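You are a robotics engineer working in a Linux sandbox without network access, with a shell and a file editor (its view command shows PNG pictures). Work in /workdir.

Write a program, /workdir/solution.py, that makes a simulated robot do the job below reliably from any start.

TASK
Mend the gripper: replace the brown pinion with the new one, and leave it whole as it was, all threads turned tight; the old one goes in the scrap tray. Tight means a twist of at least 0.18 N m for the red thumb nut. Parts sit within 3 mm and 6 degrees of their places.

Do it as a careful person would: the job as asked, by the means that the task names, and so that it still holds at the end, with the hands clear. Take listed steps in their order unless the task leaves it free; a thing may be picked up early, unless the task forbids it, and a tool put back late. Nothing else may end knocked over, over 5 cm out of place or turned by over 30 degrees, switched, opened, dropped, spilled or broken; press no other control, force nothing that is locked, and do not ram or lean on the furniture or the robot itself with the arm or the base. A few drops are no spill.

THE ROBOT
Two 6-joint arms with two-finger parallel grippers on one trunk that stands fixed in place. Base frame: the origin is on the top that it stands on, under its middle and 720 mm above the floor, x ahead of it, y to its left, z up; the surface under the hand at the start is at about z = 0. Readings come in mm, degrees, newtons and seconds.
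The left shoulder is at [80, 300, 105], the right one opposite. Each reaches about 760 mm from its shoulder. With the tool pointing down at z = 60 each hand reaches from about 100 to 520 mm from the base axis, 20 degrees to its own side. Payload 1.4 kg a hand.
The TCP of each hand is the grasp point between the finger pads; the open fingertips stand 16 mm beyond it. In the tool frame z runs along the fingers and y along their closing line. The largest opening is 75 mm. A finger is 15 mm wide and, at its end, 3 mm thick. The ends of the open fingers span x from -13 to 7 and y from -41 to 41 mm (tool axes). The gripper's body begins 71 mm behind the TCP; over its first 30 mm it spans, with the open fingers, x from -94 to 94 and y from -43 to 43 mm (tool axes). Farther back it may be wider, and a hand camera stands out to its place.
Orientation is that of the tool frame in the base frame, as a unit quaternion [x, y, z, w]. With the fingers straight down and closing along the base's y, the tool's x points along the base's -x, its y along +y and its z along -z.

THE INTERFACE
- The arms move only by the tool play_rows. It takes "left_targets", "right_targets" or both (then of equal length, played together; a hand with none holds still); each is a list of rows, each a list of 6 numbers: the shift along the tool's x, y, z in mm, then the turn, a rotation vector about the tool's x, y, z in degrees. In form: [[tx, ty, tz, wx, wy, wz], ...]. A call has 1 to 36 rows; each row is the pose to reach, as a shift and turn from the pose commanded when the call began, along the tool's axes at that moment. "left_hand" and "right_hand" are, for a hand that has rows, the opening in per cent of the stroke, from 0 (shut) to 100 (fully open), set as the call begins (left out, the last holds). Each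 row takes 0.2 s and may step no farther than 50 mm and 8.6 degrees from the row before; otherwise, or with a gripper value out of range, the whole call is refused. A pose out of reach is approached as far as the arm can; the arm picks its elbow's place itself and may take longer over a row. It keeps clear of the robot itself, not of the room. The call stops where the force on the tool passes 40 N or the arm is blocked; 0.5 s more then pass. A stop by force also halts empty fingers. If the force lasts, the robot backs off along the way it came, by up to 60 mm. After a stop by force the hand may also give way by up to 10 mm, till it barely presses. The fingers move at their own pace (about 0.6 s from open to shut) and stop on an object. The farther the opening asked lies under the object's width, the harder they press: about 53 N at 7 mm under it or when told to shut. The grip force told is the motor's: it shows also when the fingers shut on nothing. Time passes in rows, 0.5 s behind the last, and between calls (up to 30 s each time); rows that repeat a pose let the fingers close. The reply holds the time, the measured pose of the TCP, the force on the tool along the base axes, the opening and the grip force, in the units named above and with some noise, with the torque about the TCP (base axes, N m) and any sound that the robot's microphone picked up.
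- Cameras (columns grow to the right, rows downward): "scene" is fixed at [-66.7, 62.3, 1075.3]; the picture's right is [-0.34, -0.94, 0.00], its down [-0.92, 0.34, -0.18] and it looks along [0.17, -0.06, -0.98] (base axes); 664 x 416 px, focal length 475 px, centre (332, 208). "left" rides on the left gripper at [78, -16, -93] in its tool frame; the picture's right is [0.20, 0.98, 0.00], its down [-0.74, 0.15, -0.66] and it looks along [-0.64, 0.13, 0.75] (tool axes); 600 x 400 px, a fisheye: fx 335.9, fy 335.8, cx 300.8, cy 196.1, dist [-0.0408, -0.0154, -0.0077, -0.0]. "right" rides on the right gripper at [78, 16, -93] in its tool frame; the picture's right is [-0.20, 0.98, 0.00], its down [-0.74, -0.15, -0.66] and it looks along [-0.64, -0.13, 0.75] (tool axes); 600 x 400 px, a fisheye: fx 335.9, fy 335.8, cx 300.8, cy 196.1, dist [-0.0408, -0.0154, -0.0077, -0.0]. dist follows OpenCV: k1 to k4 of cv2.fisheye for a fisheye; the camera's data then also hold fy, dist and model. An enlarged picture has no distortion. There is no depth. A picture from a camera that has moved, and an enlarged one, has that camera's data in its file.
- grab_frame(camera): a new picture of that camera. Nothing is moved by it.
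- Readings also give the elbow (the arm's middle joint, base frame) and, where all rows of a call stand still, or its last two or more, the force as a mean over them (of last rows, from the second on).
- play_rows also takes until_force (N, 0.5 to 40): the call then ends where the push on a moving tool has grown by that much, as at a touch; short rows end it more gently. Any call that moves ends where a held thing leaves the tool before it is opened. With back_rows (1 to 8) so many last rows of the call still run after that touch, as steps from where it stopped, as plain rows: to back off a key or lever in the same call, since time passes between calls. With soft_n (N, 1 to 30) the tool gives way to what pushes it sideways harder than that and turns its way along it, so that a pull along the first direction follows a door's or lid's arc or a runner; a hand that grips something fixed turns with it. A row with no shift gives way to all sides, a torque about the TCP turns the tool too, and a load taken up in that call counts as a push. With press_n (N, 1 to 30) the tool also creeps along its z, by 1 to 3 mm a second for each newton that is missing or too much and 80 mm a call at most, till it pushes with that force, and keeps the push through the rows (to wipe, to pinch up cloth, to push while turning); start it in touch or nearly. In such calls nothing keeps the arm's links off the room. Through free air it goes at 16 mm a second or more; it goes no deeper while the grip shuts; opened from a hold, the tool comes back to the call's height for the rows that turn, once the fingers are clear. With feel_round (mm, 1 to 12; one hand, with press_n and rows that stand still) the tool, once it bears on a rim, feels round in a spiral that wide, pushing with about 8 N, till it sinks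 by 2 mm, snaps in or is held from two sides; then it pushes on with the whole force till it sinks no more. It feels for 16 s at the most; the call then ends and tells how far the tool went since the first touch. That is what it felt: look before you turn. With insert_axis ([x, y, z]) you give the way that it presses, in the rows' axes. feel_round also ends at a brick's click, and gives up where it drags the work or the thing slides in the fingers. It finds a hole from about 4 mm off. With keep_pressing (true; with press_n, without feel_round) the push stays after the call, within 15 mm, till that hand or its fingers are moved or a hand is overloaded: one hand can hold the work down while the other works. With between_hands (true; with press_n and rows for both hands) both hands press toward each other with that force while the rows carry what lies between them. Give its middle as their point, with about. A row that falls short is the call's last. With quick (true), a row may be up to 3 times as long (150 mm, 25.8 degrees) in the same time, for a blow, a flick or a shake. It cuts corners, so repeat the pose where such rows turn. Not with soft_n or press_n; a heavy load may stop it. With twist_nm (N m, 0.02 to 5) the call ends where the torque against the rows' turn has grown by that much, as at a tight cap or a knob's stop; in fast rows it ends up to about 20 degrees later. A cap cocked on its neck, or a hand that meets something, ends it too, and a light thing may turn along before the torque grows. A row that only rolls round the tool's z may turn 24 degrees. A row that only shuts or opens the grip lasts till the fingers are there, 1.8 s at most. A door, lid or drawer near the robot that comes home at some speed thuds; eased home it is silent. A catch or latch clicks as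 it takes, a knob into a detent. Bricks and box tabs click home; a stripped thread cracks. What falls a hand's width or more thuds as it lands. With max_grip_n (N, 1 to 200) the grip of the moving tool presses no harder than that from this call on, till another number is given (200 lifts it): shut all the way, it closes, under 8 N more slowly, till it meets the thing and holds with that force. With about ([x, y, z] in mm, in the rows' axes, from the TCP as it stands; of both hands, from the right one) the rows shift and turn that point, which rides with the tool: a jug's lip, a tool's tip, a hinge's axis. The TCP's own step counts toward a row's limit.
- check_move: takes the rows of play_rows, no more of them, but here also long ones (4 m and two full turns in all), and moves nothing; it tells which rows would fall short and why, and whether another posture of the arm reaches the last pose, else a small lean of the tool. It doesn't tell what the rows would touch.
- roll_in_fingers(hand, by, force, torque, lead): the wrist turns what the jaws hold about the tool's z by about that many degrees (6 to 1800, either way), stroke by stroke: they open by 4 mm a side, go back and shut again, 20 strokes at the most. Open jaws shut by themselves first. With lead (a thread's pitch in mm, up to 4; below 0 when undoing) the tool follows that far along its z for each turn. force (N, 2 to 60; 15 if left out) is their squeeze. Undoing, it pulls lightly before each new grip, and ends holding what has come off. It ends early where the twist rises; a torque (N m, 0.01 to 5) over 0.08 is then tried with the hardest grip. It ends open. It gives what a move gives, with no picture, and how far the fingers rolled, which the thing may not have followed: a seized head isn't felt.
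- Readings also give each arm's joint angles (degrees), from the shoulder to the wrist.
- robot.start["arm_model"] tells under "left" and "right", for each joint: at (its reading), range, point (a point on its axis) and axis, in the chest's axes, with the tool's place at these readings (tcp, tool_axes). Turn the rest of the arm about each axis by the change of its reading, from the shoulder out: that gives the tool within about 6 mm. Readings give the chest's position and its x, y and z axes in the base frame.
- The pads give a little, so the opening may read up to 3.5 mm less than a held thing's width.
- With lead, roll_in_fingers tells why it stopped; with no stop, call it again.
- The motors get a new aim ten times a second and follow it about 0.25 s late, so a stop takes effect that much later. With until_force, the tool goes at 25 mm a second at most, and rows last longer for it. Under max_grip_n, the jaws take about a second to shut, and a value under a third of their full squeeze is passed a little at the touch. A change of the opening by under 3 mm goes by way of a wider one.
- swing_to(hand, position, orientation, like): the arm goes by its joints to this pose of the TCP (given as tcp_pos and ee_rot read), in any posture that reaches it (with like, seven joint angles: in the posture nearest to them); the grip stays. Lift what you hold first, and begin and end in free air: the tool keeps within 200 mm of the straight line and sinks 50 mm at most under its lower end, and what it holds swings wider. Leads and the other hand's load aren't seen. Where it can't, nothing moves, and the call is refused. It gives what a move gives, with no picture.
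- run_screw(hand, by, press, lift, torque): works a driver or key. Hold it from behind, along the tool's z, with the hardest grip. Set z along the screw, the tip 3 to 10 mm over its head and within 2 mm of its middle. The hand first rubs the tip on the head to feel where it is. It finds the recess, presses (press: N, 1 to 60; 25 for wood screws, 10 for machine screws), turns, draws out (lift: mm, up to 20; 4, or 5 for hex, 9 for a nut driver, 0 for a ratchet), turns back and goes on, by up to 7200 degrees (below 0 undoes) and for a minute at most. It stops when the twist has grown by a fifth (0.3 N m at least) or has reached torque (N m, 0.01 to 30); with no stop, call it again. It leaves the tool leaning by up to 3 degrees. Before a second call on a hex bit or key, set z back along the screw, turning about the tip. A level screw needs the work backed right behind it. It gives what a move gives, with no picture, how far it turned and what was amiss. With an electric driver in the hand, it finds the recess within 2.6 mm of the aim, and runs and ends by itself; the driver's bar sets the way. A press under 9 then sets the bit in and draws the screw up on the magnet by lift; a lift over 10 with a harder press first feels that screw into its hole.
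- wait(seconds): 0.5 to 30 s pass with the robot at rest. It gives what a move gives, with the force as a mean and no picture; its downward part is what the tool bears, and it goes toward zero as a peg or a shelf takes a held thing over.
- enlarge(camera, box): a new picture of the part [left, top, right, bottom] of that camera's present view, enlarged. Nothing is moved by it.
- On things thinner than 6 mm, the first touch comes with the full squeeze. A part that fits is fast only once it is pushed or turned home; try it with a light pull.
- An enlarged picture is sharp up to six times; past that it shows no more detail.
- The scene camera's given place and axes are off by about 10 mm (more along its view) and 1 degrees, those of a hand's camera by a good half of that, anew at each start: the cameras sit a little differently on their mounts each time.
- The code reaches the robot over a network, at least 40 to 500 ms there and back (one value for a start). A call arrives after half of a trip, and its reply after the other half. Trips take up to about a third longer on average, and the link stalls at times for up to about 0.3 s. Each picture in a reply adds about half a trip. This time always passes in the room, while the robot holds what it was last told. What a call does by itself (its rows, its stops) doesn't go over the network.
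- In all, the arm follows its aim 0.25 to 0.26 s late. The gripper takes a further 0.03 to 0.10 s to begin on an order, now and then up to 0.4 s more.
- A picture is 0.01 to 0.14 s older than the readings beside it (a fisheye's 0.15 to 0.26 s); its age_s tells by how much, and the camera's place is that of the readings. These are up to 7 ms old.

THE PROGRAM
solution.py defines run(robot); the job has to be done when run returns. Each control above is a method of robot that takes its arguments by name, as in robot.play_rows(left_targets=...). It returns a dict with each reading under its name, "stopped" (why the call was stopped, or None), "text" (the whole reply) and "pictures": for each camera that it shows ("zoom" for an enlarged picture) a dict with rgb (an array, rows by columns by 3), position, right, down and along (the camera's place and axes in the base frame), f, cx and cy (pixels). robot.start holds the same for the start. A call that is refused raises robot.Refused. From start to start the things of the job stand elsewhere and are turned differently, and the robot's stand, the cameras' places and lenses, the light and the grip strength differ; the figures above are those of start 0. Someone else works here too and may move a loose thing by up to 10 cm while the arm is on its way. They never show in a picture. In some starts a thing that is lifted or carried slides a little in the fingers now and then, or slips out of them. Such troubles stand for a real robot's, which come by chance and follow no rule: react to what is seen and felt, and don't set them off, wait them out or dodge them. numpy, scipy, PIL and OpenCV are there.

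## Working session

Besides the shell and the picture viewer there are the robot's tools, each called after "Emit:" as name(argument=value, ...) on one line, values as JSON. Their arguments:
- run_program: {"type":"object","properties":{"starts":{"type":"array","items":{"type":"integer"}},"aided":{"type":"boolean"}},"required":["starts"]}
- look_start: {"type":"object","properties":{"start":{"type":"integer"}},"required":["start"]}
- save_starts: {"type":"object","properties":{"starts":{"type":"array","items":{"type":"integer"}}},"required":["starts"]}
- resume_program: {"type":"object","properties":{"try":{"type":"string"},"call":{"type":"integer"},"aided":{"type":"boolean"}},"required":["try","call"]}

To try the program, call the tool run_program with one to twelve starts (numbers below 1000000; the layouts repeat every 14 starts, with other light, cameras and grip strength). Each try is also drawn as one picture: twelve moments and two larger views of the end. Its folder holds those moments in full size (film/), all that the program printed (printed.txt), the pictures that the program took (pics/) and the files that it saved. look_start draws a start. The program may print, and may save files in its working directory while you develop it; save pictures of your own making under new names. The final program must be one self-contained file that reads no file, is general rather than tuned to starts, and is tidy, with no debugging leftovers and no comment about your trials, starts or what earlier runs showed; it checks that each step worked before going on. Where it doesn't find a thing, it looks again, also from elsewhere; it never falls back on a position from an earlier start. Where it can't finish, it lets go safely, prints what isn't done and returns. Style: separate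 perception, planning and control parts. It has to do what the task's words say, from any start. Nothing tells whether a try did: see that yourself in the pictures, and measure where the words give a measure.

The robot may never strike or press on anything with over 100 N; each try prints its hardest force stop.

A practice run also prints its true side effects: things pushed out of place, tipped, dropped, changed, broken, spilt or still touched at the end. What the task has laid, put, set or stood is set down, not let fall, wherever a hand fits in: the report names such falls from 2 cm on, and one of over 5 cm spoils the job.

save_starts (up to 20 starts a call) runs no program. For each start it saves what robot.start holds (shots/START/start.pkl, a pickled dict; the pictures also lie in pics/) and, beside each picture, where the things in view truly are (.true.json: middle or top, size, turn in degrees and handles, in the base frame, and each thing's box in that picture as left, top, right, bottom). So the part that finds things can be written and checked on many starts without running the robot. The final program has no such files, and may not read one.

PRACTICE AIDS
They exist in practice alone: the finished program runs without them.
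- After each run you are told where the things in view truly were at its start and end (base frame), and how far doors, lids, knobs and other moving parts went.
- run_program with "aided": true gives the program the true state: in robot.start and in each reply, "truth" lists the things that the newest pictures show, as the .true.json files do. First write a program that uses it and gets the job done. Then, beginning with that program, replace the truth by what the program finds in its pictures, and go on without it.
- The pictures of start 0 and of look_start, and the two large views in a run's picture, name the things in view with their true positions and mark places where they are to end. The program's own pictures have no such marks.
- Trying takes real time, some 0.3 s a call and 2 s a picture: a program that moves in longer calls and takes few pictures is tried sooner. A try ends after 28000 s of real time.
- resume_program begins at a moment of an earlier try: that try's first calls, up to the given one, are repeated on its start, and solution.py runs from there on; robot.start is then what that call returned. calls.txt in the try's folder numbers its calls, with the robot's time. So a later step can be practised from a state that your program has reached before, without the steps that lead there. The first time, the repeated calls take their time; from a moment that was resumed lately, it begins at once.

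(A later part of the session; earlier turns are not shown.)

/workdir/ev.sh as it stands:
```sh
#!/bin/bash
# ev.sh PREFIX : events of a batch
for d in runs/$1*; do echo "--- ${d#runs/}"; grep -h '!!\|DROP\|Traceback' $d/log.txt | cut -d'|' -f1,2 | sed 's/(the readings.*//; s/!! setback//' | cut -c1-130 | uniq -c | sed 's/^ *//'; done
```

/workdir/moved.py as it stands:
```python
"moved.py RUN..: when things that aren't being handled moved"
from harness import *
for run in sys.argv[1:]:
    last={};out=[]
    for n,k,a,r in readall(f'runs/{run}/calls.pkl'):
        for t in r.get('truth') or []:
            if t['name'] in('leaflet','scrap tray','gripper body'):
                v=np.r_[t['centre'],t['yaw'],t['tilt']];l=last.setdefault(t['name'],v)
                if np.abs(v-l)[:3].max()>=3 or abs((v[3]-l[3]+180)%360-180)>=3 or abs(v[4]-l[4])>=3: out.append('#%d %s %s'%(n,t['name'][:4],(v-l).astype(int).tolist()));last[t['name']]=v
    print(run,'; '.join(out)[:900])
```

Emit:
run_program(starts=[41,42,43,44,45,46,47,48,49,50,51,52], aided=true)

```text
start 41: the program ran to its end; ended at 1167 s after 772 calls; force stops 0; side effects: none; picture: runs/027_start41/film.png
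truly, at the start (base frame, mm): gripper body middle [271.0, 194.0, 31.0], turned -69.0 degrees; new pinion middle [79.0, 114.0, 5.0], turned -91.0 degrees; yellow jaw middle [277.0, 210.0, 52.0], turned -69.0 degrees; yellow jaw middle [265.0, 178.0, 52.0], turned 111.0 degrees; slotted cover middle [271.0, 194.0, 53.0], turned -69.0 degrees; red thumb nut middle [250.0, 248.0, 69.0], turned -69.0 degrees; red thumb nut middle [292.0, 140.0, 69.0], turned -69.0 degrees; brown pinion middle [271.0, 194.0, 33.0], turned -69.0 degrees; grip scrap top [287.0, 425.0, 4.0], turned -120.0 degrees; leaflet middle [501.0, 312.0, 133.0], turned -97.0 degrees; scrap tray middle [287.0, 425.0, 14.0], turned -120.0 degrees
truly, at the end (base frame, mm): gripper body middle [273.0, 195.0, 31.0], turned -67.0 degrees; new pinion middle [273.0, 195.0, 33.0], turned 21.0 degrees; yellow jaw middle [278.0, 211.0, 52.0], turned -67.0 degrees; yellow jaw middle [267.0, 180.0, 52.0], turned 113.0 degrees; slotted cover middle [273.0, 196.0, 53.0], turned -67.0 degrees; red thumb nut middle [250.0, 249.0, 69.0], turned -101.0 degrees; red thumb nut middle [295.0, 142.0, 69.0], turned -149.0 degrees; brown pinion middle [287.0, 424.0, 9.0], turned -46.0 degrees; grip scrap top [287.0, 425.0, 4.0], turned -120.0 degrees; scrap tray middle [287.0, 425.0, 14.0], turned -120.0 degrees; leaflet middle [501.0, 312.0, 133.0], turned -97.0 degrees
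The gripper is mended, and the brown pinion is in the scrap tray.

start 42: the program ran to its end; ended at 1525 s after 770 calls; force stops 0; side effects: none; picture: runs/027_start42/film.png
truly, at the start (base frame, mm): gripper body middle [198.0, -205.0, 31.0], turned -2.0 degrees; new pinion middle [49.0, -535.0, 5.0], turned 100.0 degrees; yellow jaw middle [186.0, -194.0, 52.0], turned -2.0 degrees; yellow jaw middle [210.0, -217.0, 52.0], turned 178.0 degrees; slotted cover middle [198.0, -205.0, 53.0], turned -2.0 degrees; red thumb nut middle [140.0, -203.0, 69.0], turned -2.0 degrees; red thumb nut middle [256.0, -208.0, 69.0], turned -2.0 degrees; brown pinion middle [198.0, -205.0, 33.0], turned -2.0 degrees; grip scrap top [112.0, 156.0, 4.0], turned -83.0 degrees; leaflet middle [486.0, -97.0, 133.0], turned -103.0 degrees; scrap tray middle [112.0, 156.0, 14.0], turned -83.0 degrees
truly, at the end (base frame, mm): gripper body middle [195.0, -203.0, 31.0], turned 1.0 degrees; new pinion middle [195.0, -203.0, 33.0], turned -92.0 degrees; yellow jaw middle [184.0, -191.0, 52.0], turned 1.0 degrees; yellow jaw middle [207.0, -214.0, 52.0], turned -179.0 degrees; slotted cover middle [195.0, -203.0, 53.0], turned 1.0 degrees; red thumb nut middle [137.0, -203.0, 69.0], turned -78.0 degrees; red thumb nut middle [253.0, -202.0, 69.0], turned -80.0 degrees; brown pinion middle [114.0, 157.0, 9.0], turned -99.0 degrees; grip scrap top [112.0, 156.0, 4.0], turned -83.0 degrees; leaflet middle [486.0, -97.0, 133.0], turned -103.0 degrees; scrap tray middle [112.0, 156.0, 14.0], turned -83.0 degrees
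The gripper is mended, and the brown pinion is in the scrap tray.

start 43: the program ran to its end; ended at 1512 s after 802 calls; force stops 0; side effects: none; picture: runs/027_start43/film.png
truly, at the start (base frame, mm): gripper body middle [301.0, 204.0, 31.0], turned -161.0 degrees; new pinion middle [205.0, 67.0, 5.0], turned -46.0 degrees; yellow jaw middle [316.0, 198.0, 52.0], turned -161.0 degrees; yellow jaw middle [285.0, 210.0, 52.0], turned 19.0 degrees; slotted cover middle [301.0, 204.0, 53.0], turned -161.0 degrees; red thumb nut middle [355.0, 224.0, 69.0], turned -161.0 degrees; red thumb nut middle [246.0, 185.0, 69.0], turned -161.0 degrees; brown pinion middle [301.0, 204.0, 33.0], turned -161.0 degrees; grip scrap top [193.0, 362.0, 4.0], turned -91.0 degrees; leaflet middle [523.0, 154.0, 133.0], turned -91.0 degrees; scrap tray middle [193.0, 362.0, 14.0], turned -91.0 degrees
truly, at the end (base frame, mm): gripper body middle [300.0, 205.0, 31.0], turned -162.0 degrees; new pinion middle [300.0, 205.0, 33.0], turned -74.0 degrees; yellow jaw middle [314.0, 198.0, 52.0], turned -162.0 degrees; yellow jaw middle [285.0, 212.0, 52.0], turned 17.0 degrees; slotted cover middle [299.0, 205.0, 53.0], turned -162.0 degrees; red thumb nut middle [355.0, 223.0, 69.0], turned 165.0 degrees; red thumb nut middle [244.0, 187.0, 69.0], turned 126.0 degrees; brown pinion middle [192.0, 359.0, 9.0], turned -45.0 degrees; grip scrap top [193.0, 362.0, 4.0], turned -91.0 degrees; scrap tray middle [193.0, 362.0, 14.0], turned -91.0 degrees; leaflet middle [523.0, 154.0, 133.0], turned -91.0 degrees
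The gripper is mended, and the brown pinion is in the scrap tray.

start 44: the program ran to its end; ended at 1400 s after 813 calls; force stops 0; side effects: none; picture: runs/027_start44/film.png
truly, at the start (base frame, mm): gripper body middle [71.0, -521.0, 31.0], turned -91.0 degrees; new pinion middle [-45.0, -566.0, 5.0], turned -111.0 degrees; yellow jaw middle [60.0, -533.0, 52.0], turned 89.0 degrees; slotted cover middle [71.0, -521.0, 53.0], turned -91.0 degrees; red thumb nut middle [71.0, -463.0, 69.0], turned -91.0 degrees; red thumb nut middle [70.0, -579.0, 69.0], turned -91.0 degrees; grip scrap top [233.0, -145.0, 4.0], turned -86.0 degrees; leaflet middle [429.0, -351.0, 133.0], turned -100.0 degrees; scrap tray middle [233.0, -145.0, 14.0], turned -86.0 degrees
truly, at the end (base frame, mm): gripper body middle [71.0, -522.0, 31.0], turned -95.0 degrees; new pinion middle [71.0, -522.0, 33.0], turned 82.0 degrees; yellow jaw middle [82.0, -511.0, 52.0], turned -95.0 degrees; yellow jaw middle [59.0, -532.0, 52.0], turned 86.0 degrees; slotted cover middle [71.0, -522.0, 53.0], turned -95.0 degrees; red thumb nut middle [76.0, -464.0, 69.0], turned -173.0 degrees; red thumb nut middle [66.0, -580.0, 69.0], turned -172.0 degrees; brown pinion middle [234.0, -144.0, 9.0], turned 110.0 degrees; grip scrap top [233.0, -145.0, 4.0], turned -86.0 degrees; leaflet middle [429.0, -351.0, 133.0], turned -100.0 degrees; scrap tray middle [233.0, -145.0, 14.0], turned -86.0 degrees
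The gripper is mended, and the brown pinion is in the scrap tray.

start 45: the program ran to its end; ended at 1459 s after 847 calls; force stops 0; side effects: none; picture: runs/027_start45/film.png
truly, at the start (base frame, mm): gripper body middle [231.0, -352.0, 31.0], turned -56.0 degrees; new pinion middle [43.0, -434.0, 5.0], turned -107.0 degrees; yellow jaw middle [233.0, -336.0, 52.0], turned -56.0 degrees; yellow jaw middle [228.0, -369.0, 52.0], turned 124.0 degrees; slotted cover middle [231.0, -352.0, 53.0], turned -56.0 degrees; red thumb nut middle [198.0, -304.0, 69.0], turned -56.0 degrees; red thumb nut middle [263.0, -400.0, 69.0], turned -56.0 degrees; brown pinion middle [231.0, -352.0, 33.0], turned -56.0 degrees; grip scrap top [294.0, -127.0, 4.0], turned 102.0 degrees; leaflet middle [535.0, -217.0, 133.0], turned -89.0 degrees; scrap tray middle [294.0, -127.0, 14.0], turned 102.0 degrees
truly, at the end (base frame, mm): gripper body middle [230.0, -349.0, 31.0], turned -53.0 degrees; new pinion middle [230.0, -349.0, 33.0], turned 37.0 degrees; yellow jaw middle [232.0, -332.0, 52.0], turned -53.0 degrees; yellow jaw middle [229.0, -366.0, 52.0], turned 127.0 degrees; slotted cover middle [230.0, -349.0, 53.0], turned -53.0 degrees; red thumb nut middle [196.0, -303.0, 69.0], turned -88.0 degrees; red thumb nut middle [265.0, -396.0, 69.0], turned -127.0 degrees; brown pinion middle [295.0, -128.0, 9.0], turned -33.0 degrees; grip scrap top [294.0, -127.0, 4.0], turned 102.0 degrees; scrap tray middle [294.0, -127.0, 14.0], turned 102.0 degrees; leaflet middle [535.0, -217.0, 133.0], turned -89.0 degrees
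The gripper is mended, and the brown pinion is in the scrap tray.

start 46: the program ran to its end; ended at 1407 s after 751 calls; force stops 0; side effects: none; picture: runs/027_start46/film.png
truly, at the start (base frame, mm): gripper body middle [217.0, -350.0, 31.0], turned -118.0 degrees; new pinion middle [235.0, -560.0, 5.0], turned -5.0 degrees; yellow jaw middle [233.0, -345.0, 52.0], turned -118.0 degrees; yellow jaw middle [202.0, -356.0, 52.0], turned 62.0 degrees; slotted cover middle [217.0, -350.0, 53.0], turned -118.0 degrees; red thumb nut middle [245.0, -299.0, 69.0], turned -118.0 degrees; red thumb nut middle [190.0, -401.0, 69.0], turned -118.0 degrees; brown pinion middle [217.0, -350.0, 33.0], turned -118.0 degrees; grip scrap top [115.0, 76.0, 4.0], turned -83.0 degrees; leaflet middle [451.0, -411.0, 133.0], turned -80.0 degrees; scrap tray middle [115.0, 76.0, 14.0], turned -83.0 degrees
truly, at the end (base frame, mm): gripper body middle [215.0, -350.0, 31.0], turned -120.0 degrees; new pinion middle [215.0, -350.0, 33.0], turned 59.0 degrees; yellow jaw middle [231.0, -344.0, 52.0], turned -120.0 degrees; yellow jaw middle [200.0, -355.0, 52.0], turned 60.0 degrees; slotted cover middle [216.0, -349.0, 53.0], turned -120.0 degrees; red thumb nut middle [244.0, -299.0, 69.0], turned 164.0 degrees; red thumb nut middle [187.0, -400.0, 69.0], turned -108.0 degrees; brown pinion middle [117.0, 76.0, 9.0], turned -98.0 degrees; grip scrap top [115.0, 76.0, 4.0], turned -83.0 degrees; leaflet middle [451.0, -411.0, 133.0], turned -80.0 degrees; scrap tray middle [115.0, 76.0, 14.0], turned -83.0 degrees
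The gripper is mended, and the brown pinion is in the scrap tray.

start 47: the program ran to its end; ended at 1593 s after 877 calls; force stops 0; side effects: none; picture: runs/027_start47/film.png
truly, at the start (base frame, mm): gripper body middle [303.0, 194.0, 31.0], turned -113.0 degrees; new pinion middle [95.0, -166.0, 5.0], turned -2.0 degrees; yellow jaw middle [318.0, 201.0, 52.0], turned -113.0 degrees; yellow jaw middle [288.0, 186.0, 52.0], turned 67.0 degrees; slotted cover middle [303.0, 194.0, 53.0], turned -113.0 degrees; red thumb nut middle [326.0, 247.0, 69.0], turned -113.0 degrees; red thumb nut middle [280.0, 140.0, 69.0], turned -113.0 degrees; brown pinion middle [303.0, 194.0, 33.0], turned -113.0 degrees; grip scrap top [183.0, 433.0, 4.0], turned -102.0 degrees; leaflet middle [519.0, 277.0, 133.0], turned -90.0 degrees; scrap tray middle [183.0, 433.0, 14.0], turned -102.0 degrees
truly, at the end (base frame, mm): gripper body middle [304.0, 194.0, 31.0], turned -112.0 degrees; new pinion middle [304.0, 194.0, 33.0], turned -24.0 degrees; yellow jaw middle [319.0, 201.0, 52.0], turned -112.0 degrees; yellow jaw middle [289.0, 188.0, 52.0], turned 68.0 degrees; slotted cover middle [305.0, 193.0, 53.0], turned -112.0 degrees; red thumb nut middle [326.0, 248.0, 69.0], turned -152.0 degrees; red thumb nut middle [283.0, 140.0, 69.0], turned 173.0 degrees; brown pinion middle [185.0, 433.0, 9.0], turned -27.0 degrees; grip scrap top [183.0, 433.0, 4.0], turned -102.0 degrees; scrap tray middle [183.0, 433.0, 14.0], turned -102.0 degrees; leaflet middle [519.0, 277.0, 133.0], turned -90.0 degrees
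The gripper is mended, and the brown pinion is in the scrap tray.

start 48: the program ran to its end; ended at 1305 s after 825 calls; force stops 0; side effects: none; picture: runs/027_start48/film.png
truly, at the start (base frame, mm): gripper body middle [181.0, -101.0, 31.0], turned -30.0 degrees; new pinion middle [204.0, -294.0, 5.0], turned 51.0 degrees; yellow jaw middle [175.0, -85.0, 52.0], turned -30.0 degrees; yellow jaw middle [186.0, -116.0, 52.0], turned 150.0 degrees; slotted cover middle [181.0, -101.0, 53.0], turned -30.0 degrees; red thumb nut middle [130.0, -72.0, 69.0], turned -30.0 degrees; red thumb nut middle [231.0, -129.0, 69.0], turned -30.0 degrees; brown pinion middle [181.0, -101.0, 33.0], turned -30.0 degrees; grip scrap top [126.0, 154.0, 4.0], turned -119.0 degrees; leaflet middle [397.0, -228.0, 133.0], turned -90.0 degrees; scrap tray middle [126.0, 154.0, 14.0], turned -119.0 degrees
truly, at the end (base frame, mm): gripper body middle [181.0, -102.0, 31.0], turned -27.0 degrees; new pinion middle [181.0, -102.0, 33.0], turned 153.0 degrees; yellow jaw middle [175.0, -86.0, 52.0], turned -27.0 degrees; yellow jaw middle [187.0, -117.0, 52.0], turned 153.0 degrees; slotted cover middle [181.0, -102.0, 53.0], turned -27.0 degrees; red thumb nut middle [130.0, -75.0, 69.0], turned 26.0 degrees; red thumb nut middle [233.0, -128.0, 69.0], turned 121.0 degrees; brown pinion middle [126.0, 155.0, 9.0], turned -44.0 degrees; grip scrap top [124.0, 156.0, 4.0], turned -119.0 degrees; leaflet middle [397.0, -228.0, 133.0], turned -90.0 degrees; scrap tray middle [124.0, 156.0, 14.0], turned -119.0 degrees
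The gripper is mended, and the brown pinion is in the scrap tray.

start 49: the program ran to its end; ended at 1235 s after 852 calls; force stops 0; side effects: none; picture: runs/027_start49/film.png
truly, at the start (base frame, mm): gripper body middle [246.0, 227.0, 31.0], turned -60.0 degrees; new pinion middle [128.0, -57.0, 5.0], turned -136.0 degrees; yellow jaw middle [249.0, 244.0, 52.0], turned -60.0 degrees; yellow jaw middle [243.0, 211.0, 52.0], turned 120.0 degrees; slotted cover middle [246.0, 227.0, 53.0], turned -60.0 degrees; red thumb nut middle [217.0, 278.0, 69.0], turned -60.0 degrees; red thumb nut middle [275.0, 177.0, 69.0], turned -60.0 degrees; brown pinion middle [246.0, 227.0, 33.0], turned -60.0 degrees; grip scrap top [221.0, 532.0, 4.0], turned -75.0 degrees; leaflet middle [472.0, 328.0, 133.0], turned -81.0 degrees; scrap tray middle [221.0, 532.0, 14.0], turned -75.0 degrees
truly, at the end (base frame, mm): gripper body middle [246.0, 227.0, 31.0], turned -64.0 degrees; new pinion middle [246.0, 227.0, 33.0], turned -66.0 degrees; yellow jaw middle [252.0, 242.0, 52.0], turned -64.0 degrees; yellow jaw middle [242.0, 212.0, 52.0], turned 116.0 degrees; slotted cover middle [246.0, 226.0, 53.0], turned -64.0 degrees; red thumb nut middle [221.0, 279.0, 69.0], turned -104.0 degrees; red thumb nut middle [272.0, 175.0, 69.0], turned -135.0 degrees; brown pinion middle [222.0, 531.0, 9.0], turned -30.0 degrees; grip scrap top [221.0, 531.0, 4.0], turned -75.0 degrees; leaflet middle [472.0, 328.0, 133.0], turned -81.0 degrees; scrap tray middle [221.0, 531.0, 14.0], turned -75.0 degrees
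The gripper is mended, and the brown pinion is in the scrap tray.

start 50: the program ran to its end; ended at 1557 s after 793 calls; force stops 0; side effects: none; picture: runs/027_start50/film.png
truly, at the start (base frame, mm): gripper body middle [141.0, -106.0, 31.0], turned -47.0 degrees; new pinion middle [231.0, -220.0, 5.0], turned 114.0 degrees; yellow jaw middle [141.0, -89.0, 52.0], turned -47.0 degrees; yellow jaw middle [142.0, -123.0, 52.0], turned 133.0 degrees; slotted cover middle [141.0, -106.0, 53.0], turned -47.0 degrees; red thumb nut middle [102.0, -64.0, 69.0], turned -47.0 degrees; red thumb nut middle [181.0, -148.0, 69.0], turned -47.0 degrees; brown pinion middle [141.0, -106.0, 33.0], turned -47.0 degrees; grip scrap top [119.0, 94.0, 4.0], turned -108.0 degrees; leaflet middle [482.0, -109.0, 133.0], turned -104.0 degrees; scrap tray middle [119.0, 94.0, 14.0], turned -108.0 degrees
truly, at the end (base frame, mm): gripper body middle [141.0, -109.0, 31.0], turned -47.0 degrees; new pinion middle [141.0, -109.0, 33.0], turned 133.0 degrees; yellow jaw middle [140.0, -92.0, 52.0], turned -48.0 degrees; yellow jaw middle [141.0, -125.0, 52.0], turned 133.0 degrees; slotted cover middle [140.0, -109.0, 53.0], turned -47.0 degrees; red thumb nut middle [101.0, -66.0, 69.0], turned -171.0 degrees; red thumb nut middle [180.0, -151.0, 69.0], turned -75.0 degrees; brown pinion middle [118.0, 94.0, 9.0], turned -33.0 degrees; grip scrap top [119.0, 94.0, 4.0], turned -108.0 degrees; scrap tray middle [119.0, 94.0, 14.0], turned -108.0 degrees; leaflet middle [482.0, -109.0, 133.0], turned -104.0 degrees
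The gripper is mended, and the brown pinion is in the scrap tray.

start 51: the program ran to its end; ended at 941 s after 563 calls; force stops 0; side effects: none; picture: runs/027_start51/film.png
truly, at the start (base frame, mm): gripper body middle [122.0, -476.0, 31.0], turned -167.0 degrees; new pinion middle [147.0, -311.0, 5.0], turned 115.0 degrees; yellow jaw middle [137.0, -484.0, 52.0], turned -167.0 degrees; yellow jaw middle [108.0, -468.0, 52.0], turned 13.0 degrees; slotted cover middle [122.0, -476.0, 53.0], turned -167.0 degrees; red thumb nut middle [179.0, -464.0, 69.0], turned -167.0 degrees; red thumb nut middle [66.0, -489.0, 69.0], turned -167.0 degrees; brown pinion middle [122.0, -476.0, 33.0], turned -167.0 degrees; grip scrap top [69.0, -160.0, 4.0], turned 150.0 degrees; leaflet middle [419.0, -292.0, 133.0], turned -83.0 degrees; scrap tray middle [69.0, -160.0, 14.0], turned 150.0 degrees
truly, at the end (base frame, mm): gripper body middle [121.0, -475.0, 31.0], turned -165.0 degrees; new pinion middle [147.0, -311.0, 5.0], turned 115.0 degrees; yellow jaw middle [243.0, -392.0, 24.0], turned -121.0 degrees; yellow jaw middle [273.0, -520.0, 24.0], turned 136.0 degrees; slotted cover middle [5.0, -578.0, 8.0], turned 118.0 degrees; red thumb nut middle [125.0, -577.0, 16.0], turned 134.0 degrees; red thumb nut middle [200.0, -564.0, 16.0], turned -176.0 degrees; brown pinion middle [69.0, -160.0, 9.0], turned -45.0 degrees; grip scrap top [67.0, -159.0, 4.0], turned 150.0 degrees; scrap tray middle [67.0, -159.0, 14.0], turned 150.0 degrees; leaflet middle [419.0, -292.0, 133.0], turned -83.0 degrees
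Stopped: could not put in the new pinion: the arm stopped (out of reach).
Not done: put in the new pinion; put in the jaw; put in the jaw; put in the cover; put in the thumb nut; put in the thumb nut

start 52: the program ran to its end; ended at 1177 s after 771 calls; force stops 0; side effects: none; picture: runs/027_start52/film.png
truly, at the start (base frame, mm): gripper body middle [109.0, -530.0, 31.0], turned -35.0 degrees; new pinion middle [26.0, -690.0, 5.0], turned -105.0 degrees; yellow jaw middle [105.0, -513.0, 52.0], turned -35.0 degrees; yellow jaw middle [113.0, -546.0, 52.0], turned 145.0 degrees; slotted cover middle [109.0, -530.0, 53.0], turned -35.0 degrees; red thumb nut middle [62.0, -496.0, 69.0], turned -35.0 degrees; red thumb nut middle [156.0, -563.0, 69.0], turned -35.0 degrees; grip scrap top [282.0, -97.0, 4.0], turned -85.0 degrees; leaflet middle [381.0, -438.0, 133.0], turned -104.0 degrees; scrap tray middle [282.0, -97.0, 14.0], turned -85.0 degrees
truly, at the end (base frame, mm): gripper body middle [114.0, -527.0, 31.0], turned -40.0 degrees; new pinion middle [114.0, -527.0, 33.0], turned -130.0 degrees; yellow jaw middle [111.0, -511.0, 52.0], turned -40.0 degrees; yellow jaw middle [116.0, -544.0, 52.0], turned 140.0 degrees; slotted cover middle [114.0, -528.0, 53.0], turned -40.0 degrees; red thumb nut middle [69.0, -490.0, 69.0], turned -114.0 degrees; red thumb nut middle [158.0, -564.0, 69.0], turned -83.0 degrees; leaflet middle [381.0, -438.0, 133.0], turned -104.0 degrees; scrap tray middle [282.0, -97.0, 14.0], turned -85.0 degrees
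The gripper is mended, and the brown pinion is in the scrap tray.
```

```bash
cd /workdir; ./ev.sh 027; python moved.py runs/027* 2>&1 | tail -30; grep -n '==' runs/027_start51/log.txt | cut -c1-110 | tail -22
```

```text
--- 027_start41
--- 027_start42
--- 027_start43
--- 027_start44
1  put in the cover | the cover doesn't sit right in the fingers 
1  put in the cover | the arm stopped (stopped in row 1 (right hand): the held thing left the tool; the commanded pose is now the me
--- 027_start45
--- 027_start46
--- 027_start47
1  put in the jaw | the fingers shut to 0 mm on the jaw 
--- 027_start48
--- 027_start49
--- 027_start50
--- 027_start51
2  put in the new pinion | the new pinion is out of reach 
7  put in the new pinion | the arm stopped (out of reach) 
1 Traceback (most recent call last):
--- 027_start52
Traceback (most recent call last):
  File "/workdir/moved.py", line 5, in <module>
    for n,k,a,r in readall(f'runs/{run}/calls.pkl'):
                   ~~~~~~~^^^^^^^^^^^^^^^^^^^^^^^^^
  File "/workdir/harness.py", line 34, in readall
    with open(p,'rb') as f:
         ~~~~^^^^^^^^
FileNotFoundError: [Errno 2] No such file or directory: 'runs/runs/027_start41/calls.pkl'
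1:== #0 t0 real0 cpu0 mem115 find the gripper, the new pinion and the tray | body 122,-476,31 y-167; pini 147,
50:== #33 t59 real126 cpu9 mem188 make room round the gripper | body 122,-476,31 y-167; pini 147,-311,5 y115; 
51:== #33 t59 real126 cpu9 mem188 take out the thumb nut | body 122,-476,31 y-167; pini 147,-311,5 y115; jaw 1
100:== #125 t267 real629 cpu15 mem188 take out the thumb nut | body 122,-476,31 y-167; pini 147,-311,5 y115; j
149:== #218 t473 real1093 cpu22 mem188 take out the cover | body 121,-475,31 y-165; pini 147,-311,5 y115; jaw 
164:== #253 t532 real1186 cpu25 mem188 take out the jaw | body 121,-475,31 y-165; pini 147,-311,5 y115; jaw 13
179:== #283 t585 real1266 cpu28 mem188 take out the jaw | body 121,-475,31 y-165; pini 147,-311,5 y115; jaw 13
194:== #312 t632 real1335 cpu31 mem188 take the brown pinion to the tray | body 121,-475,31 y-165; pini 147,-3
210:== #346 t689 real1418 cpu34 mem188 put in the new pinion | body 121,-475,31 y-165; pini 147,-311,5 y115; j
315:== #443 t800 real1610 cpu62 mem220 put in the new pinion | body 121,-475,31 y-165; pini 147,-311,5 y115; j
332:== #452 t800 real1624 cpu66 mem220 put in the new pinion | body 121,-475,31 y-165; pini 147,-311,5 y115; j
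387:== #497 t840 real1694 cpu78 mem220 put in the new pinion | body 121,-475,31 y-165; pini 147,-311,5 y115; j
399:== #506 t886 real1715 cpu82 mem220 put in the new pinion | body 121,-475,31 y-165; pini 147,-311,5 y115; j
405:== #508 t889 real1719 cpu82 mem220 put in the new pinion | body 121,-475,31 y-165; pini 147,-311,5 y115; j
415:== #515 t896 real1726 cpu84 mem220 put in the new pinion | body 121,-475,31 y-165; pini 147,-311,5 y115; j
425:== #522 t902 real1734 cpu87 mem220 put in the new pinion | body 121,-475,31 y-165; pini 147,-311,5 y115; j
435:== #529 t908 real1744 cpu89 mem220 put in the new pinion | body 121,-475,31 y-165; pini 147,-311,5 y115; j
445:== #536 t914 real1754 cpu91 mem220 put in the new pinion | body 121,-475,31 y-165; pini 147,-311,5 y115; j
455:== #543 t920 real1764 cpu94 mem220 put in the new pinion | body 121,-475,31 y-165; pini 147,-311,5 y115; j
465:== #550 t927 real1774 cpu96 mem220 put in the new pinion | body 121,-475,31 y-165; pini 147,-311,5 y115; j
477:== #558 t933 real1786 cpu99 mem220 put in the new pinion | body 121,-475,31 y-165; pini 147,-311,5 y115; j
```

View /workdir/runs/027_start52/film.png

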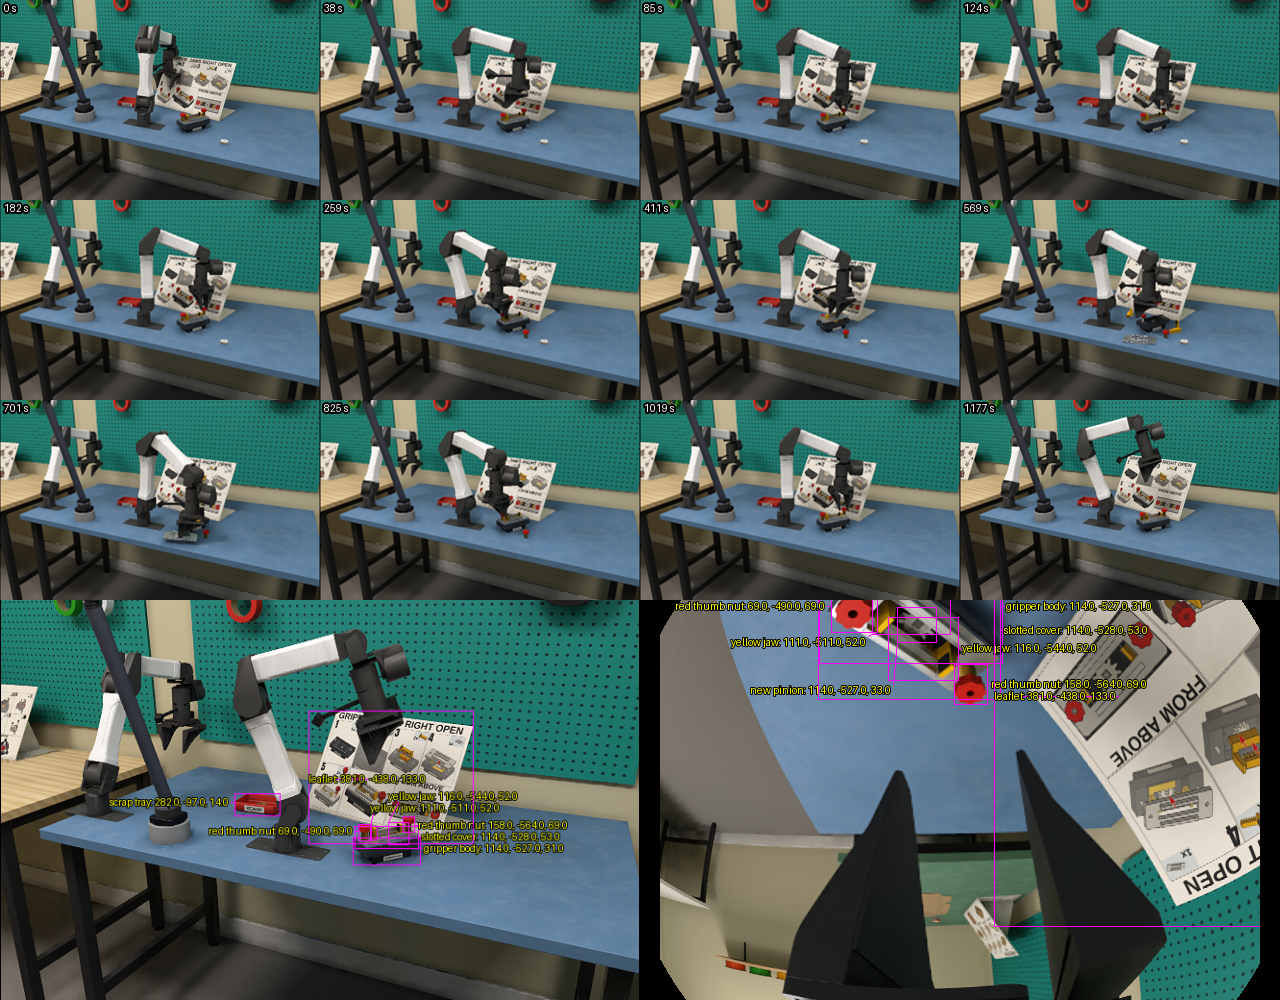

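```bash
cd /workdir && python moved.py $(cd runs; ls -d 027*) 2>&1 | tail -30; grep '==' runs/027_start52/log.txt | sed -n '9p' | cut -c1-400; sed -n 210,410p runs/027_start51/log.txt | cut -c1-210 | grep -v "check_move" | head -120
```

```text
027_start41 #192 grip [2, 2, 0, 3, 0]
027_start42 #212 grip [-2, 2, 0, 3, 0]
027_start43 
027_start44 #175 grip [2, 1, 0, 3, 0]; #662 grip [-1, -1, 0, -3, 0]; #665 grip [-2, 0, 0, -3, 0]
027_start45 #41 grip [1, 1, 1, 0, 4]; #42 grip [-1, -1, -1, 0, -4]; #205 grip [1, 3, 0, 3, 0]
027_start46 #606 grip [-3, 1, 0, -1, 0]
027_start47 #123 grip [2, 0, 0, 3, 0]
027_start48 #203 grip [0, -1, 0, 3, 0]
027_start49 #118 grip [1, 3, 0, 3, 0]; #610 grip [0, 0, 0, 3, 0]; #790 grip [1, 3, 0, -2, 0]; #834 grip [0, -3, 0, -3, 0]; #835 grip [-2, -3, 0, -5, 0]
027_start50 #593 grip [0, -3, 0, 0, 0]
027_start51 
027_start52 #675 grip [3, 2, 0, -4, 0]
== #348 t557 real1219 cpu36 mem210 put in the new pinion | body 111,-528,31 y-33; pini 26,-690,5 y-105; jaw 208,-376,24 y11; jaw 119,-625,24 y139; cove -31,-517,8 y-75; nut 177,-458,16 y-35; nut 43,-607,16 y-82; pini 283,-97,9 y110; tray 282,-97,14 y-85
== #346 t689 real1418 cpu34 mem188 put in the new pinion | body 121,-475,31 y-165; pini 147,-311,5 y115; jaw 243,-392,24 y-121; jaw 273,-520,24 y136; cove 5,-578,8 y118; nut 125,-577,16 y134; nut 200,-564,16 y-
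   route: least cost 7
   route: least cost 11
   route: least cost 11
   route: least cost 6
   route: least cost 3171
   route: least cost 13
   route: least cost 3735
   route: least cost 3973
   route: least cost 48
   route: least cost 90
  #410 fingers s0.88 n152 
   surprise 3
  #414 fingers s0.71 n207 
  #416 close new pinion s0.15 n208 [-31.03 -24.85  -1.21   0.44  -0.06   0.93]
   traces 0.85 [ 160. -360.]
  #416 anyhow new pinion s0.78 n223 [-19.65 -10.08  26.59   3.35   3.91 121.25]
   merit 0.78 colour 1.00
   route: least cost 3713
   route: least cost 10860
   route: least cost 16387
  #425 close new pinion s0.76 n251 [ 1.92  1.76 -1.63  0.05 -0.02 -0.18]
   merit 0.76 colour 1.00
   route: least cost 5383
   route: least cost 15674
  #432 close new pinion s0.80 n171 [-0.93 -2.47 -2.62 -0.53 -0.12  0.4 ]
   merit 0.80 colour 1.00
   route: least cost 22942
   route: least cost 26717
   route: least cost 25205
   route: least cost 20239
   route: least cost 25157
   route: least cost 19824
   route: least cost 17868
   route: least cost 11884
   route: least cost 16220
cal [  0.     0.     0.     0.     0.     0.     0.     0.     0.     0.     0.     0.16 -10.38  -0.8   -0.77  -0.55  -0.12   0.24   0.     0.     0.  ] friction [0.3  0.26 0.11 0.22 0.26 0.24]
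   route: least cost 15678
   route: least cost 15678
!! setback put in the new pinion | the new pinion is out of reach | body 121,-475,31 y-165; pini 147,-311,5 y115; jaw 243,-392,24 y-121; jaw 273,-520,24 y136; cove 5,-578,8 y118; nut 125,-577,16 y134; nut 200,-
== #443 t800 real1610 cpu62 mem220 put in the new pinion | body 121,-475,31 y-165; pini 147,-311,5 y115; jaw 243,-392,24 y-121; jaw 273,-520,24 y136; cove 5,-578,8 y118; nut 125,-577,16 y134; nut 200,-564,16 y-
   route: least cost 7485
   route: least cost 11527
   route: least cost 14424
   route: least cost 19833
  #452 close new pinion s0.80 n162 [-0.27  0.85 -0.63  0.16  0.11 -0.14]
   merit 0.80 colour 0.98
   surprise 2
   found new pinion [ 141.48 -314.49    0.01] tilt 0 off seat [ 62.98 150.05 -27.98  -0.01   0.13  10.1 ] body 121,-475,31 y-165; pini 147,-311,5 y115; jaw 243,-392,24 y-121; jaw 273,-520,24 y136; cove 5,-578,8
== #452 t800 real1624 cpu66 mem220 put in the new pinion | body 121,-475,31 y-165; pini 147,-311,5 y115; jaw 243,-392,24 y-121; jaw 273,-520,24 y136; cove 5,-578,8 y118; nut 125,-577,16 y134; nut 200,-564,16 y-
   route: least cost 112
   route: least cost 986
   route: least cost 133
   route: least cost 133
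   route: least cost 1115
   route: least cost 1115
   route: least cost 112
   route: least cost 11
   route: least cost 60609
   route: least cost 151
   route: least cost 9873
   route: least cost 9873
!! setback put in the new pinion | the new pinion is out of reach | body 121,-475,31 y-165; pini 147,-311,5 y115; jaw 243,-392,24 y-121; jaw 273,-520,24 y136; cove 5,-578,8 y118; nut 125,-577,16 y134; nut 200,-
== #497 t840 real1694 cpu78 mem220 put in the new pinion | body 121,-475,31 y-165; pini 147,-311,5 y115; jaw 243,-392,24 y-121; jaw 273,-520,24 y136; cove 5,-578,8 y118; nut 125,-577,16 y134; nut 200,-564,16 y-
   route: least cost 3660
  #506 close new pinion s0.76 n244 [ 2.21 -1.94  1.02 -0.17  0.24 -0.3 ]
   merit 0.76 colour 1.00
   surprise 0
   found new pinion [ 140.34 -311.11    0.1 ] tilt 0 off seat [ 62.83 153.61 -27.89  -0.01   0.1    9.73] body 121,-475,31 y-165; pini 147,-311,5 y115; jaw 243,-392,24 y-121; jaw 273,-520,24 y136; cove 5,-578,8
== #506 t886 real1715 cpu82 mem220 put in the new pinion | body 121,-475,31 y-165; pini 147,-311,5 y115; jaw 243,-392,24 y-121; jaw 273,-520,24 y136; cove 5,-578,8 y118; nut 125,-577,16 y134; nut 200,-564,16 y-
   route: least cost 1597
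   route: least cost 1597
   #508 play_rows None ['left hand out of reach, approached as far as the arm can: row 1 (row 1: the arm would meet the other arm; short by 24.0 mm and 4.0 degrees)']
!! setback put in the new pinion | the arm stopped (out of reach) | body 121,-475,31 y-165; pini 147,-311,5 y115; jaw 243,-392,24 y-121; jaw 273,-520,24 y136; cove 5,-578,8 y118; nut 125,-577,16 y134; nut 200,-
== #508 t889 real1719 cpu82 mem220 put in the new pinion | body 121,-475,31 y-165; pini 147,-311,5 y115; jaw 243,-392,24 y-121; jaw 273,-520,24 y136; cove 5,-578,8 y118; nut 125,-577,16 y134; nut 200,-564,16 y-
   route: least cost 3660
```

```bash
cd /workdir && cat calls.py; python calls.py 027_start51 346 402 | cut -c1-260 | head -70; grep -n "pick new" runs/02*/log.txt | cut -c1-170 | head -30
```

```text
"calls.py RUN a b : short listing of calls"
from harness import *
side=None
for n,k,a,r in readall(f'runs/{sys.argv[1]}/calls.pkl'):
    if int(sys.argv[2])<=n<=int(sys.argv[3]):
        for s in('left','right'):
            if s+'_targets' in a: side=s
        if 'time' not in r or k!='play_rows': print(n,k);continue
        o={x:(round(y,1) if isinstance(y,float) else y) for x,y in a.items() if 'targets' not in x}
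        print(n,'t%.1f'%r['time'],len(a[side+'_targets']),o,np.array(r[side+'_tcp_pos']),'F',np.array(r[side+'_force']),'w',r[side+'_gripper_width'],r[side+'_gripper_force'],r['stopped'] or '', tstr(r.get('truth'),sys.argv[4].split(',')) if len(sys.argv)>4 else '')
346 enlarge
347 check_move
348 check_move
349 check_move
350 check_move
351 check_move
352 check_move
353 check_move
354 check_move
355 check_move
356 check_move
357 check_move
358 check_move
359 check_move
360 check_move
361 check_move
362 check_move
363 check_move
364 check_move
365 check_move
366 check_move
367 check_move
368 check_move
369 check_move
370 check_move
371 check_move
372 check_move
373 check_move
374 check_move
375 check_move
376 check_move
377 check_move
378 check_move
379 check_move
380 check_move
381 check_move
382 check_move
383 check_move
384 check_move
385 check_move
386 t716.6 7 {} [  77.  -164.8  229.7] F [ 0.8  1.2 -0.9] w 41.1 0.1  
387 t720.7 16 {} [-22.6 -99.9 289.7] F [-0.1 -1.9 -3.2] w 41.1 0.0  
388 t726.7 25 {} [ 220.9 -451.9  296. ] F [-0.7 -0.1  0.9] w 41.1 0.0  
389 t728.5 4 {} [ 236.8 -509.9  354.8] F [-0.3  1.6 -6.2] w 41.1 0.0  
390 t730.2 4 {} [326.1 296.5 131.3] F [4.3 0.3 1.4] w 75.0 0.1  
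391 t734.4 16 {} [246.6 182.9 294.5] F [ 1.4 -1.8  4.1] w 75.0 0.1  
392 grab_frame
393 t737.5 7 {} [141.4  99.6 295.5] F [2.  0.9 1.2] w 75.0 0.1  
394 grab_frame
395 t741.6 12 {} [282.2 308.5 287.1] F [ 0.8 -0.1  3.2] w 75.0 0.1  
396 grab_frame
397 t744.8 7 {} [228.3 432.8 295.2] F [ 1.9 -0.2 -2.2] w 75.0 0.1  
398 grab_frame
399 t747.8 7 {} [122.3 510.7 295.7] F [ 2.  -0.2  1.1] w 75.0 0.1  
400 grab_frame
401 t751.0 7 {} [ -2.5 507.2 294.1] F [-0.6 -2.5  1.5] w 75.0 0.0  
402 grab_frame
runs/026_start28/log.txt:311:   pick new pinion tilt 0 lean 0 slant 0 width 34 [ 0.   0.  16.8]
runs/026_start29/log.txt:275:   pick new pinion tilt 0 lean 0 slant 0 width 34 [ 0.   0.  16.8]
runs/026_start29/log.txt:280:   pick new pinion tilt 0 lean 0 slant 0 width 34 [ 0.   0.  16.8]
runs/026_start31/log.txt:248:   pick new pinion tilt 0 lean 0 slant 0 width 34 [ 0.   0.  16.8]
runs/026_start33/log.txt:355:   pick new pinion tilt 0 lean 38 slant 38 width 34 [ 8.82  2.36 16.75]
runs/026_start33/log.txt:367:   pick new pinion tilt 0 lean 15 slant 15 width 34 [ 0.87 -3.25 17.41]
runs/026_start33/log.txt:384:   pick new pinion tilt 0 lean 0 slant 0 width 34 [ 0.   0.  16.8]
runs/026_start35/log.txt:283:   pick new pinion tilt 0 lean 0 slant 0 width 34 [ 0.   0.  16.8]
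runs/026_start36/log.txt:212:   pick new pinion tilt 0 lean 0 slant 0 width 34 [ 0.   0.  16.8]
runs/026_start37/log.txt:253:   pick new pinion tilt 0 lean 38 slant 38 width 34 [-8.82 -2.36 16.75]
runs/026_start37/log.txt:294:   pick new pinion tilt 0 lean 37 slant 38 width 34 [-5.6  -5.6  15.16]
runs/026_start37/log.txt:310:   pick new pinion tilt 0 lean 0 slant 0 width 34 [ 0.   0.  16.8]
runs/026_start38/log.txt:263:   pick new pinion tilt 0 lean 0 slant 0 width 34 [ 0.   0.  16.8]
runs/026_start39/log.txt:278:   pick new pinion tilt 0 lean 0 slant 0 width 34 [ 0.   0.  16.8]
runs/026_start39/log.txt:283:   pick new pinion tilt 0 lean 0 slant 0 width 34 [ 0.   0.  16.8]
runs/027_start41/log.txt:249:   pick new pinion tilt 0 lean 0 slant 0 width 34 [ 0.   0.  16.8]
runs/027_start42/log.txt:221:   pick new pinion tilt 0 lean 0 slant 0 width 34 [ 0.   0.  16.8]
runs/027_start43/log.txt:234:   pick new pinion tilt 0 lean 0 slant 0 width 34 [ 0.   0.  16.8]
runs/027_start44/log.txt:212:   pick new pinion tilt 0 lean 0 slant 0 width 34 [ 0.   -0.   15.85]
runs/027_start44/log.txt:228:   pick new pinion tilt 0 lean 0 slant 0 width 34 [ 0.   0.  16.8]
runs/027_start45/log.txt:212:   pick new pinion tilt 0 lean 0 slant 0 width 34 [ 0.   0.  16.8]
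runs/027_start45/log.txt:217:   pick new pinion tilt 0 lean 0 slant 0 width 34 [ 0.   0.  16.8]
runs/027_start46/log.txt:203:   pick new pinion tilt 0 lean 0 slant 0 width 34 [ 0.   0.  16.8]
runs/027_start46/log.txt:209:   pick new pinion tilt 0 lean 0 slant 0 width 34 [ 0.   0.  16.8]
runs/027_start47/log.txt:244:   pick new pinion tilt 0 lean 15 slant 15 width 34 [-2.38 -2.38 17.41]
runs/027_start47/log.txt:251:   pick new pinion tilt 0 lean 15 slant 15 width 34 [-3.25 -0.87 17.41]
runs/027_start47/log.txt:267:   pick new pinion tilt 0 lean 0 slant 0 width 34 [ 0.   0.  16.8]
runs/027_start48/log.txt:211:   pick new pinion tilt 0 lean 0 slant 0 width 34 [ 0.   0.  16.8]
runs/027_start48/log.txt:217:   pick new pinion tilt 0 lean 0 slant 0 width 34 [ 0.   0.  16.8]
runs/027_start49/log.txt:281:   pick new pinion tilt 0 lean 0 slant 0 width 34 [ 0.   0.  16.8]
```

```bash
cd /workdir && grep -n -A28 '== .*put in the new pinion' runs/026_start37/log.txt | cut -c1-220 | head -50; cat t31.py
```

```text
209:== #338 t575 real926 cpu45 mem211 put in the new pinion | body 121,-476,31 y-165; pini 147,-311,5 y115; jaw 53,-604,24 y90; jaw -9,-482,24 y71; cove 259,-428,8 y106; nut 140,-578,16 y139; nut 214,-548,16 y-173; pini 
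210-   #339 check_move None ['every row is in reach']
211-   #340 check_move None ["right hand would fall short: row 5, 6, 7, 8, 9 (row 5: the arm would meet the robot's body; short by 4.0 mm and 2.0 degrees; no clear posture reaches the last pose from here; it does with th
212-   #341 check_move None ["right hand would fall short: row 2, 3, 4, 5, 6, 7, 8 (row 2: the arm would meet the robot's body; short by 8.0 mm and 0.0 degrees; no clear posture reaches the last pose from here)"]
213-   #342 check_move None ["right hand would fall short: row 5, 6, 7, 8, 9, 10 (row 5: the arm would meet the robot's body; short by 26.0 mm and 25.0 degrees; no clear posture reaches the last pose from here)"]
214-   #343 check_move None ["right hand would fall short: row 6, 7, 8, 9 (row 6: the arm would meet the robot's body; short by 13.0 mm and 6.0 degrees; no clear posture reaches the last pose from here; it does with the 
215-   #344 check_move None ["right hand would fall short: row 6, 7, 8, 9 (row 6: the arm would meet the robot's body; short by 13.0 mm and 6.0 degrees; no clear posture reaches the last pose from here; it does with the 
216-   #345 check_move None ["right hand would fall short: row 3, 4, 5, 6, 7, 8 (row 3: the arm would meet the robot's body; short by 44.0 mm and 2.0 degrees; no clear posture reaches the last pose from here)"]
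217-   #346 check_move None ["right hand would fall short: row 3, 4, 5, 6, 7, 8 (row 3: the arm would meet the robot's body; short by 44.0 mm and 2.0 degrees; no clear posture reaches the last pose from here)"]
218-   #347 check_move None ["right hand would fall short: row 5, 6, 7, 8, 9, 10 (row 5: the arm would meet the robot's body; short by 15.0 mm and 15.0 degrees; no clear posture reaches the last pose from here)"]
219-   #348 check_move None ["right hand would fall short: row 5, 6, 7, 8, 9, 10 (row 5: the arm would meet the robot's body; short by 15.0 mm and 15.0 degrees; no clear posture reaches the last pose from here)"]
220-   #349 check_move None ["right hand would fall short: row 4, 5, 6, 7, 8 (row 4: the arm would meet the robot's body; short by 42.0 mm and 11.0 degrees; no clear posture reaches the last pose from here)"]
221-   #350 check_move None ["right hand would fall short: row 4, 5, 6, 7, 8 (row 4: the arm would meet the robot's body; short by 42.0 mm and 11.0 degrees; no clear posture reaches the last pose from here)"]
222-   #351 check_move None ["right hand would fall short: row 6, 7, 8, 9, 10 (row 6: the arm would meet the robot's body; short by 26.0 mm and 22.0 degrees; no clear posture reaches the last pose from here)"]
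223-   #352 check_move None ["right hand would fall short: row 6, 7, 8, 9, 10 (row 6: the arm would meet the robot's body; short by 26.0 mm and 22.0 degrees; no clear posture reaches the last pose from here)"]
224-   route: least cost 11
225-   #353 check_move None ["right hand would fall short: row 2, 3, 4, 5, 6, 7, 8, 9 (row 2: the arm would meet the robot's body; short by 9.0 mm and 2.0 degrees; no clear posture reaches the last pose from here)"]
226-   route: least cost 11
227-   #354 check_move None ["right hand would fall short: row 2, 3, 4, 5, 6, 7, 8, 9 (row 2: the arm would meet the robot's body; short by 9.0 mm and 2.0 degrees; no clear posture reaches the last pose from here)"]
228-   #355 check_move None ["right hand would fall short: row 5, 6, 7, 8, 9 (row 5: the arm would meet the robot's body; short by 8.0 mm and 4.0 degrees; no clear posture reaches the last pose from here; it does with th
229-   #356 check_move None ["right hand would fall short: row 3, 4, 5, 6, 7, 8 (row 3: the arm would meet the robot's body; short by 27.0 mm and 3.0 degrees; no clear posture reaches the last pose from here; it does wit
230-   #357 check_move None ["right hand would fall short: row 2, 3, 4, 5, 6, 7, 8, 9 (row 2: the arm would meet the robot's body; short by 3.0 mm and 0.0 degrees; no clear posture reaches the last pose from here)"]
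231-   route: least cost 24631
232-   #358 check_move None ["right hand would fall short: row 1, 2, 3, 4, 5, 6, 7, 8, 9, 10 (row 1: the arm would meet the robot's body; short by 67.0 mm and 21.0 degrees; no clear posture reaches the last pose from her
233-   #359 check_move None ["right hand would fall short: row 6, 7, 8, 9, 10 (row 6: the arm would meet the robot's body; short by 22.0 mm and 18.0 degrees; no clear posture reaches the last pose from here; it does with
234-   #360 check_move None ["right hand would fall short: row 7, 8, 9 (row 7: the arm would meet the robot's body; short by 12.0 mm and 0.0 degrees; no clear posture reaches the last pose from here; it does with the too
235-   route: least cost 30
236-   #361 check_move None ["right hand would fall short: row 2, 3, 4, 5, 6, 7, 8, 9, 10 (row 2: the arm would meet the robot's body; short by 4.0 mm and 1.0 degrees; no clear posture reaches the last pose from here)"]
237-   #362 check_move None ["right hand would fall short: row 3, 4, 5, 6, 7 (row 3: the arm would meet the robot's body; short by 61.0 mm and 8.0 degrees; no clear posture reaches the last pose from here; it does with t
--
307:== #441 t639 real1022 cpu54 mem211 put in the new pinion | body 121,-476,31 y-165; pini 228,-207,5 y-125; jaw 53,-604,24 y90; jaw -9,-482,24 y71; cove 258,-427,8 y106; nut 140,-578,16 y139; nut 214,-548,16 y-173; pin
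308-   #442 check_move None ['every row is in reach']
309-   #443 check_move None ['every row is in reach']
310-   pick new pinion tilt 0 lean 0 slant 0 width 34 [ 0.   0.  16.8]
311-  #445 close new pinion s0.80 n424 [-1.39  0.79 -0.76  0.28  0.2  -0.17]
312-   merit 0.80 colour 0.96
313-   surprise 1
314-   close_on [-0.16 -0.47 -0.44 -0.15  0.25 -0.1 ]
315-  #451 held new pinion s0.68 n517 [-0.42 -0.2   0.2   0.15  0.25  0.06]
316-   #452 check_move None ['every row is in reach']
317-  #456 close gripper s0.63 n458 [ 1.35 -0.55 -0.45 -0.24 -0.11 -0.72]
318-   merit 0.63 colour 0.87
319-   surprise 3
320-  #457 held new pinion s0.68 n523 [-0.01 -0.06 -0.11  0.16 -0.36  0.16]
321-  #460 track s0.65 n561 [-0.36  0.12  0.41  0.13  0.08  0.02]
322-  #460 held new pinion s0.81 n164 [-0.04  0.1   0.36 -0.57  0.13 -0.09]
323-   settled [ 0.04  0.07 -0.16  0.38  0.02  0.17]
324-   sink [-0.08 -0.98  0.22 -0.02  0.07 -0.12] [0.1 0.7 1.2] body 121,-476,31 y-165; pini 121,-475,38 y105 t1; jaw 53,-604,24 y90; jaw -9,-482,24 y71; cove 258,-427,8 y106; nut 140,-578,16 y139; nut 214,-548,16 y-173
325-   sunk 4.72 
326-   sink [ 0.03 -0.36 -0.36  0.02  0.09 -0.13] [1.  0.6 2.2] body 121,-476,31 y-165; pini 121,-476,36 y105 t1; jaw 53,-604,24 y90; jaw -9,-482,24 y71; cove 258,-427,8 y106; nut 140,-578,16 y139; nut 214,-548,16 y-173
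"offline: grips and parking for tumbled parts"
from harness import *
from k_job import *
R=type('R',(),{'start':{},'Refused':Exception})()
job=restore_job(R,'026_start35/st433.pkl');s=job.site;h=job.main
for p in s.parts: p.width=p.kind.width;p.grip=p.kind.grips[0]
Planner.reachable=lambda *a:True
def lay(part,turn):
    P=pose((120,40,0))@flat(yaw=40)@pose(turn=turn);P[2,3]=-apply(P,part.shape.corners)[:,2].min();return P
for part,turns in ((s.nuts[0],[(0,0,0),(76,0,0),(0,76,0),(0,-76,0),(180,0,0)]),(s.jaws[0],[(0,0,0),(90,0,0),(-110,0,0),(0,-90,0),(0,115,0),(150,0,0)]),(s.cover,[(0,0,0),(37,0,0),(52,0,0),(65,0,0),(0,25,0)]),(s.new,[(0,0,0),(40,0,0),(88,0,0)])):
    keep=part.pose
    for turn in turns:
        part.pose=lay(part,turn);t0=time.time();G=h.planner.grips_for(part,10);t1=time.time()
        c=h.planner.choose([(c,part.pose@g,w+10,(g,w)) for c,g,w in G],35,part);t2=time.time()
        if c is None: print(part.name,turn,len(G),'none');continue
        g,w=c;lean=tilt_of(part.pose@g@DOWN);part.in_hand=inverse(g);part.pose=None;part.width=w;st=h.planner.stance(part)
        try: pl=h.planner.parking(part)[:2,3]
        except Setback as e: pl=e
        print(part.name,turn,len(G),'lean %.0f slant %.0f w%.0f'%(lean,tilt_of(g@DOWN),w),apply(g,(0,0,PAD)),'stance %.0f'%tilt_of(st),pl,'%.1f %.1f %.1fs'%(t1-t0,t2-t1,time.time()-t2));part.in_hand=None
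    part.pose=keep
```

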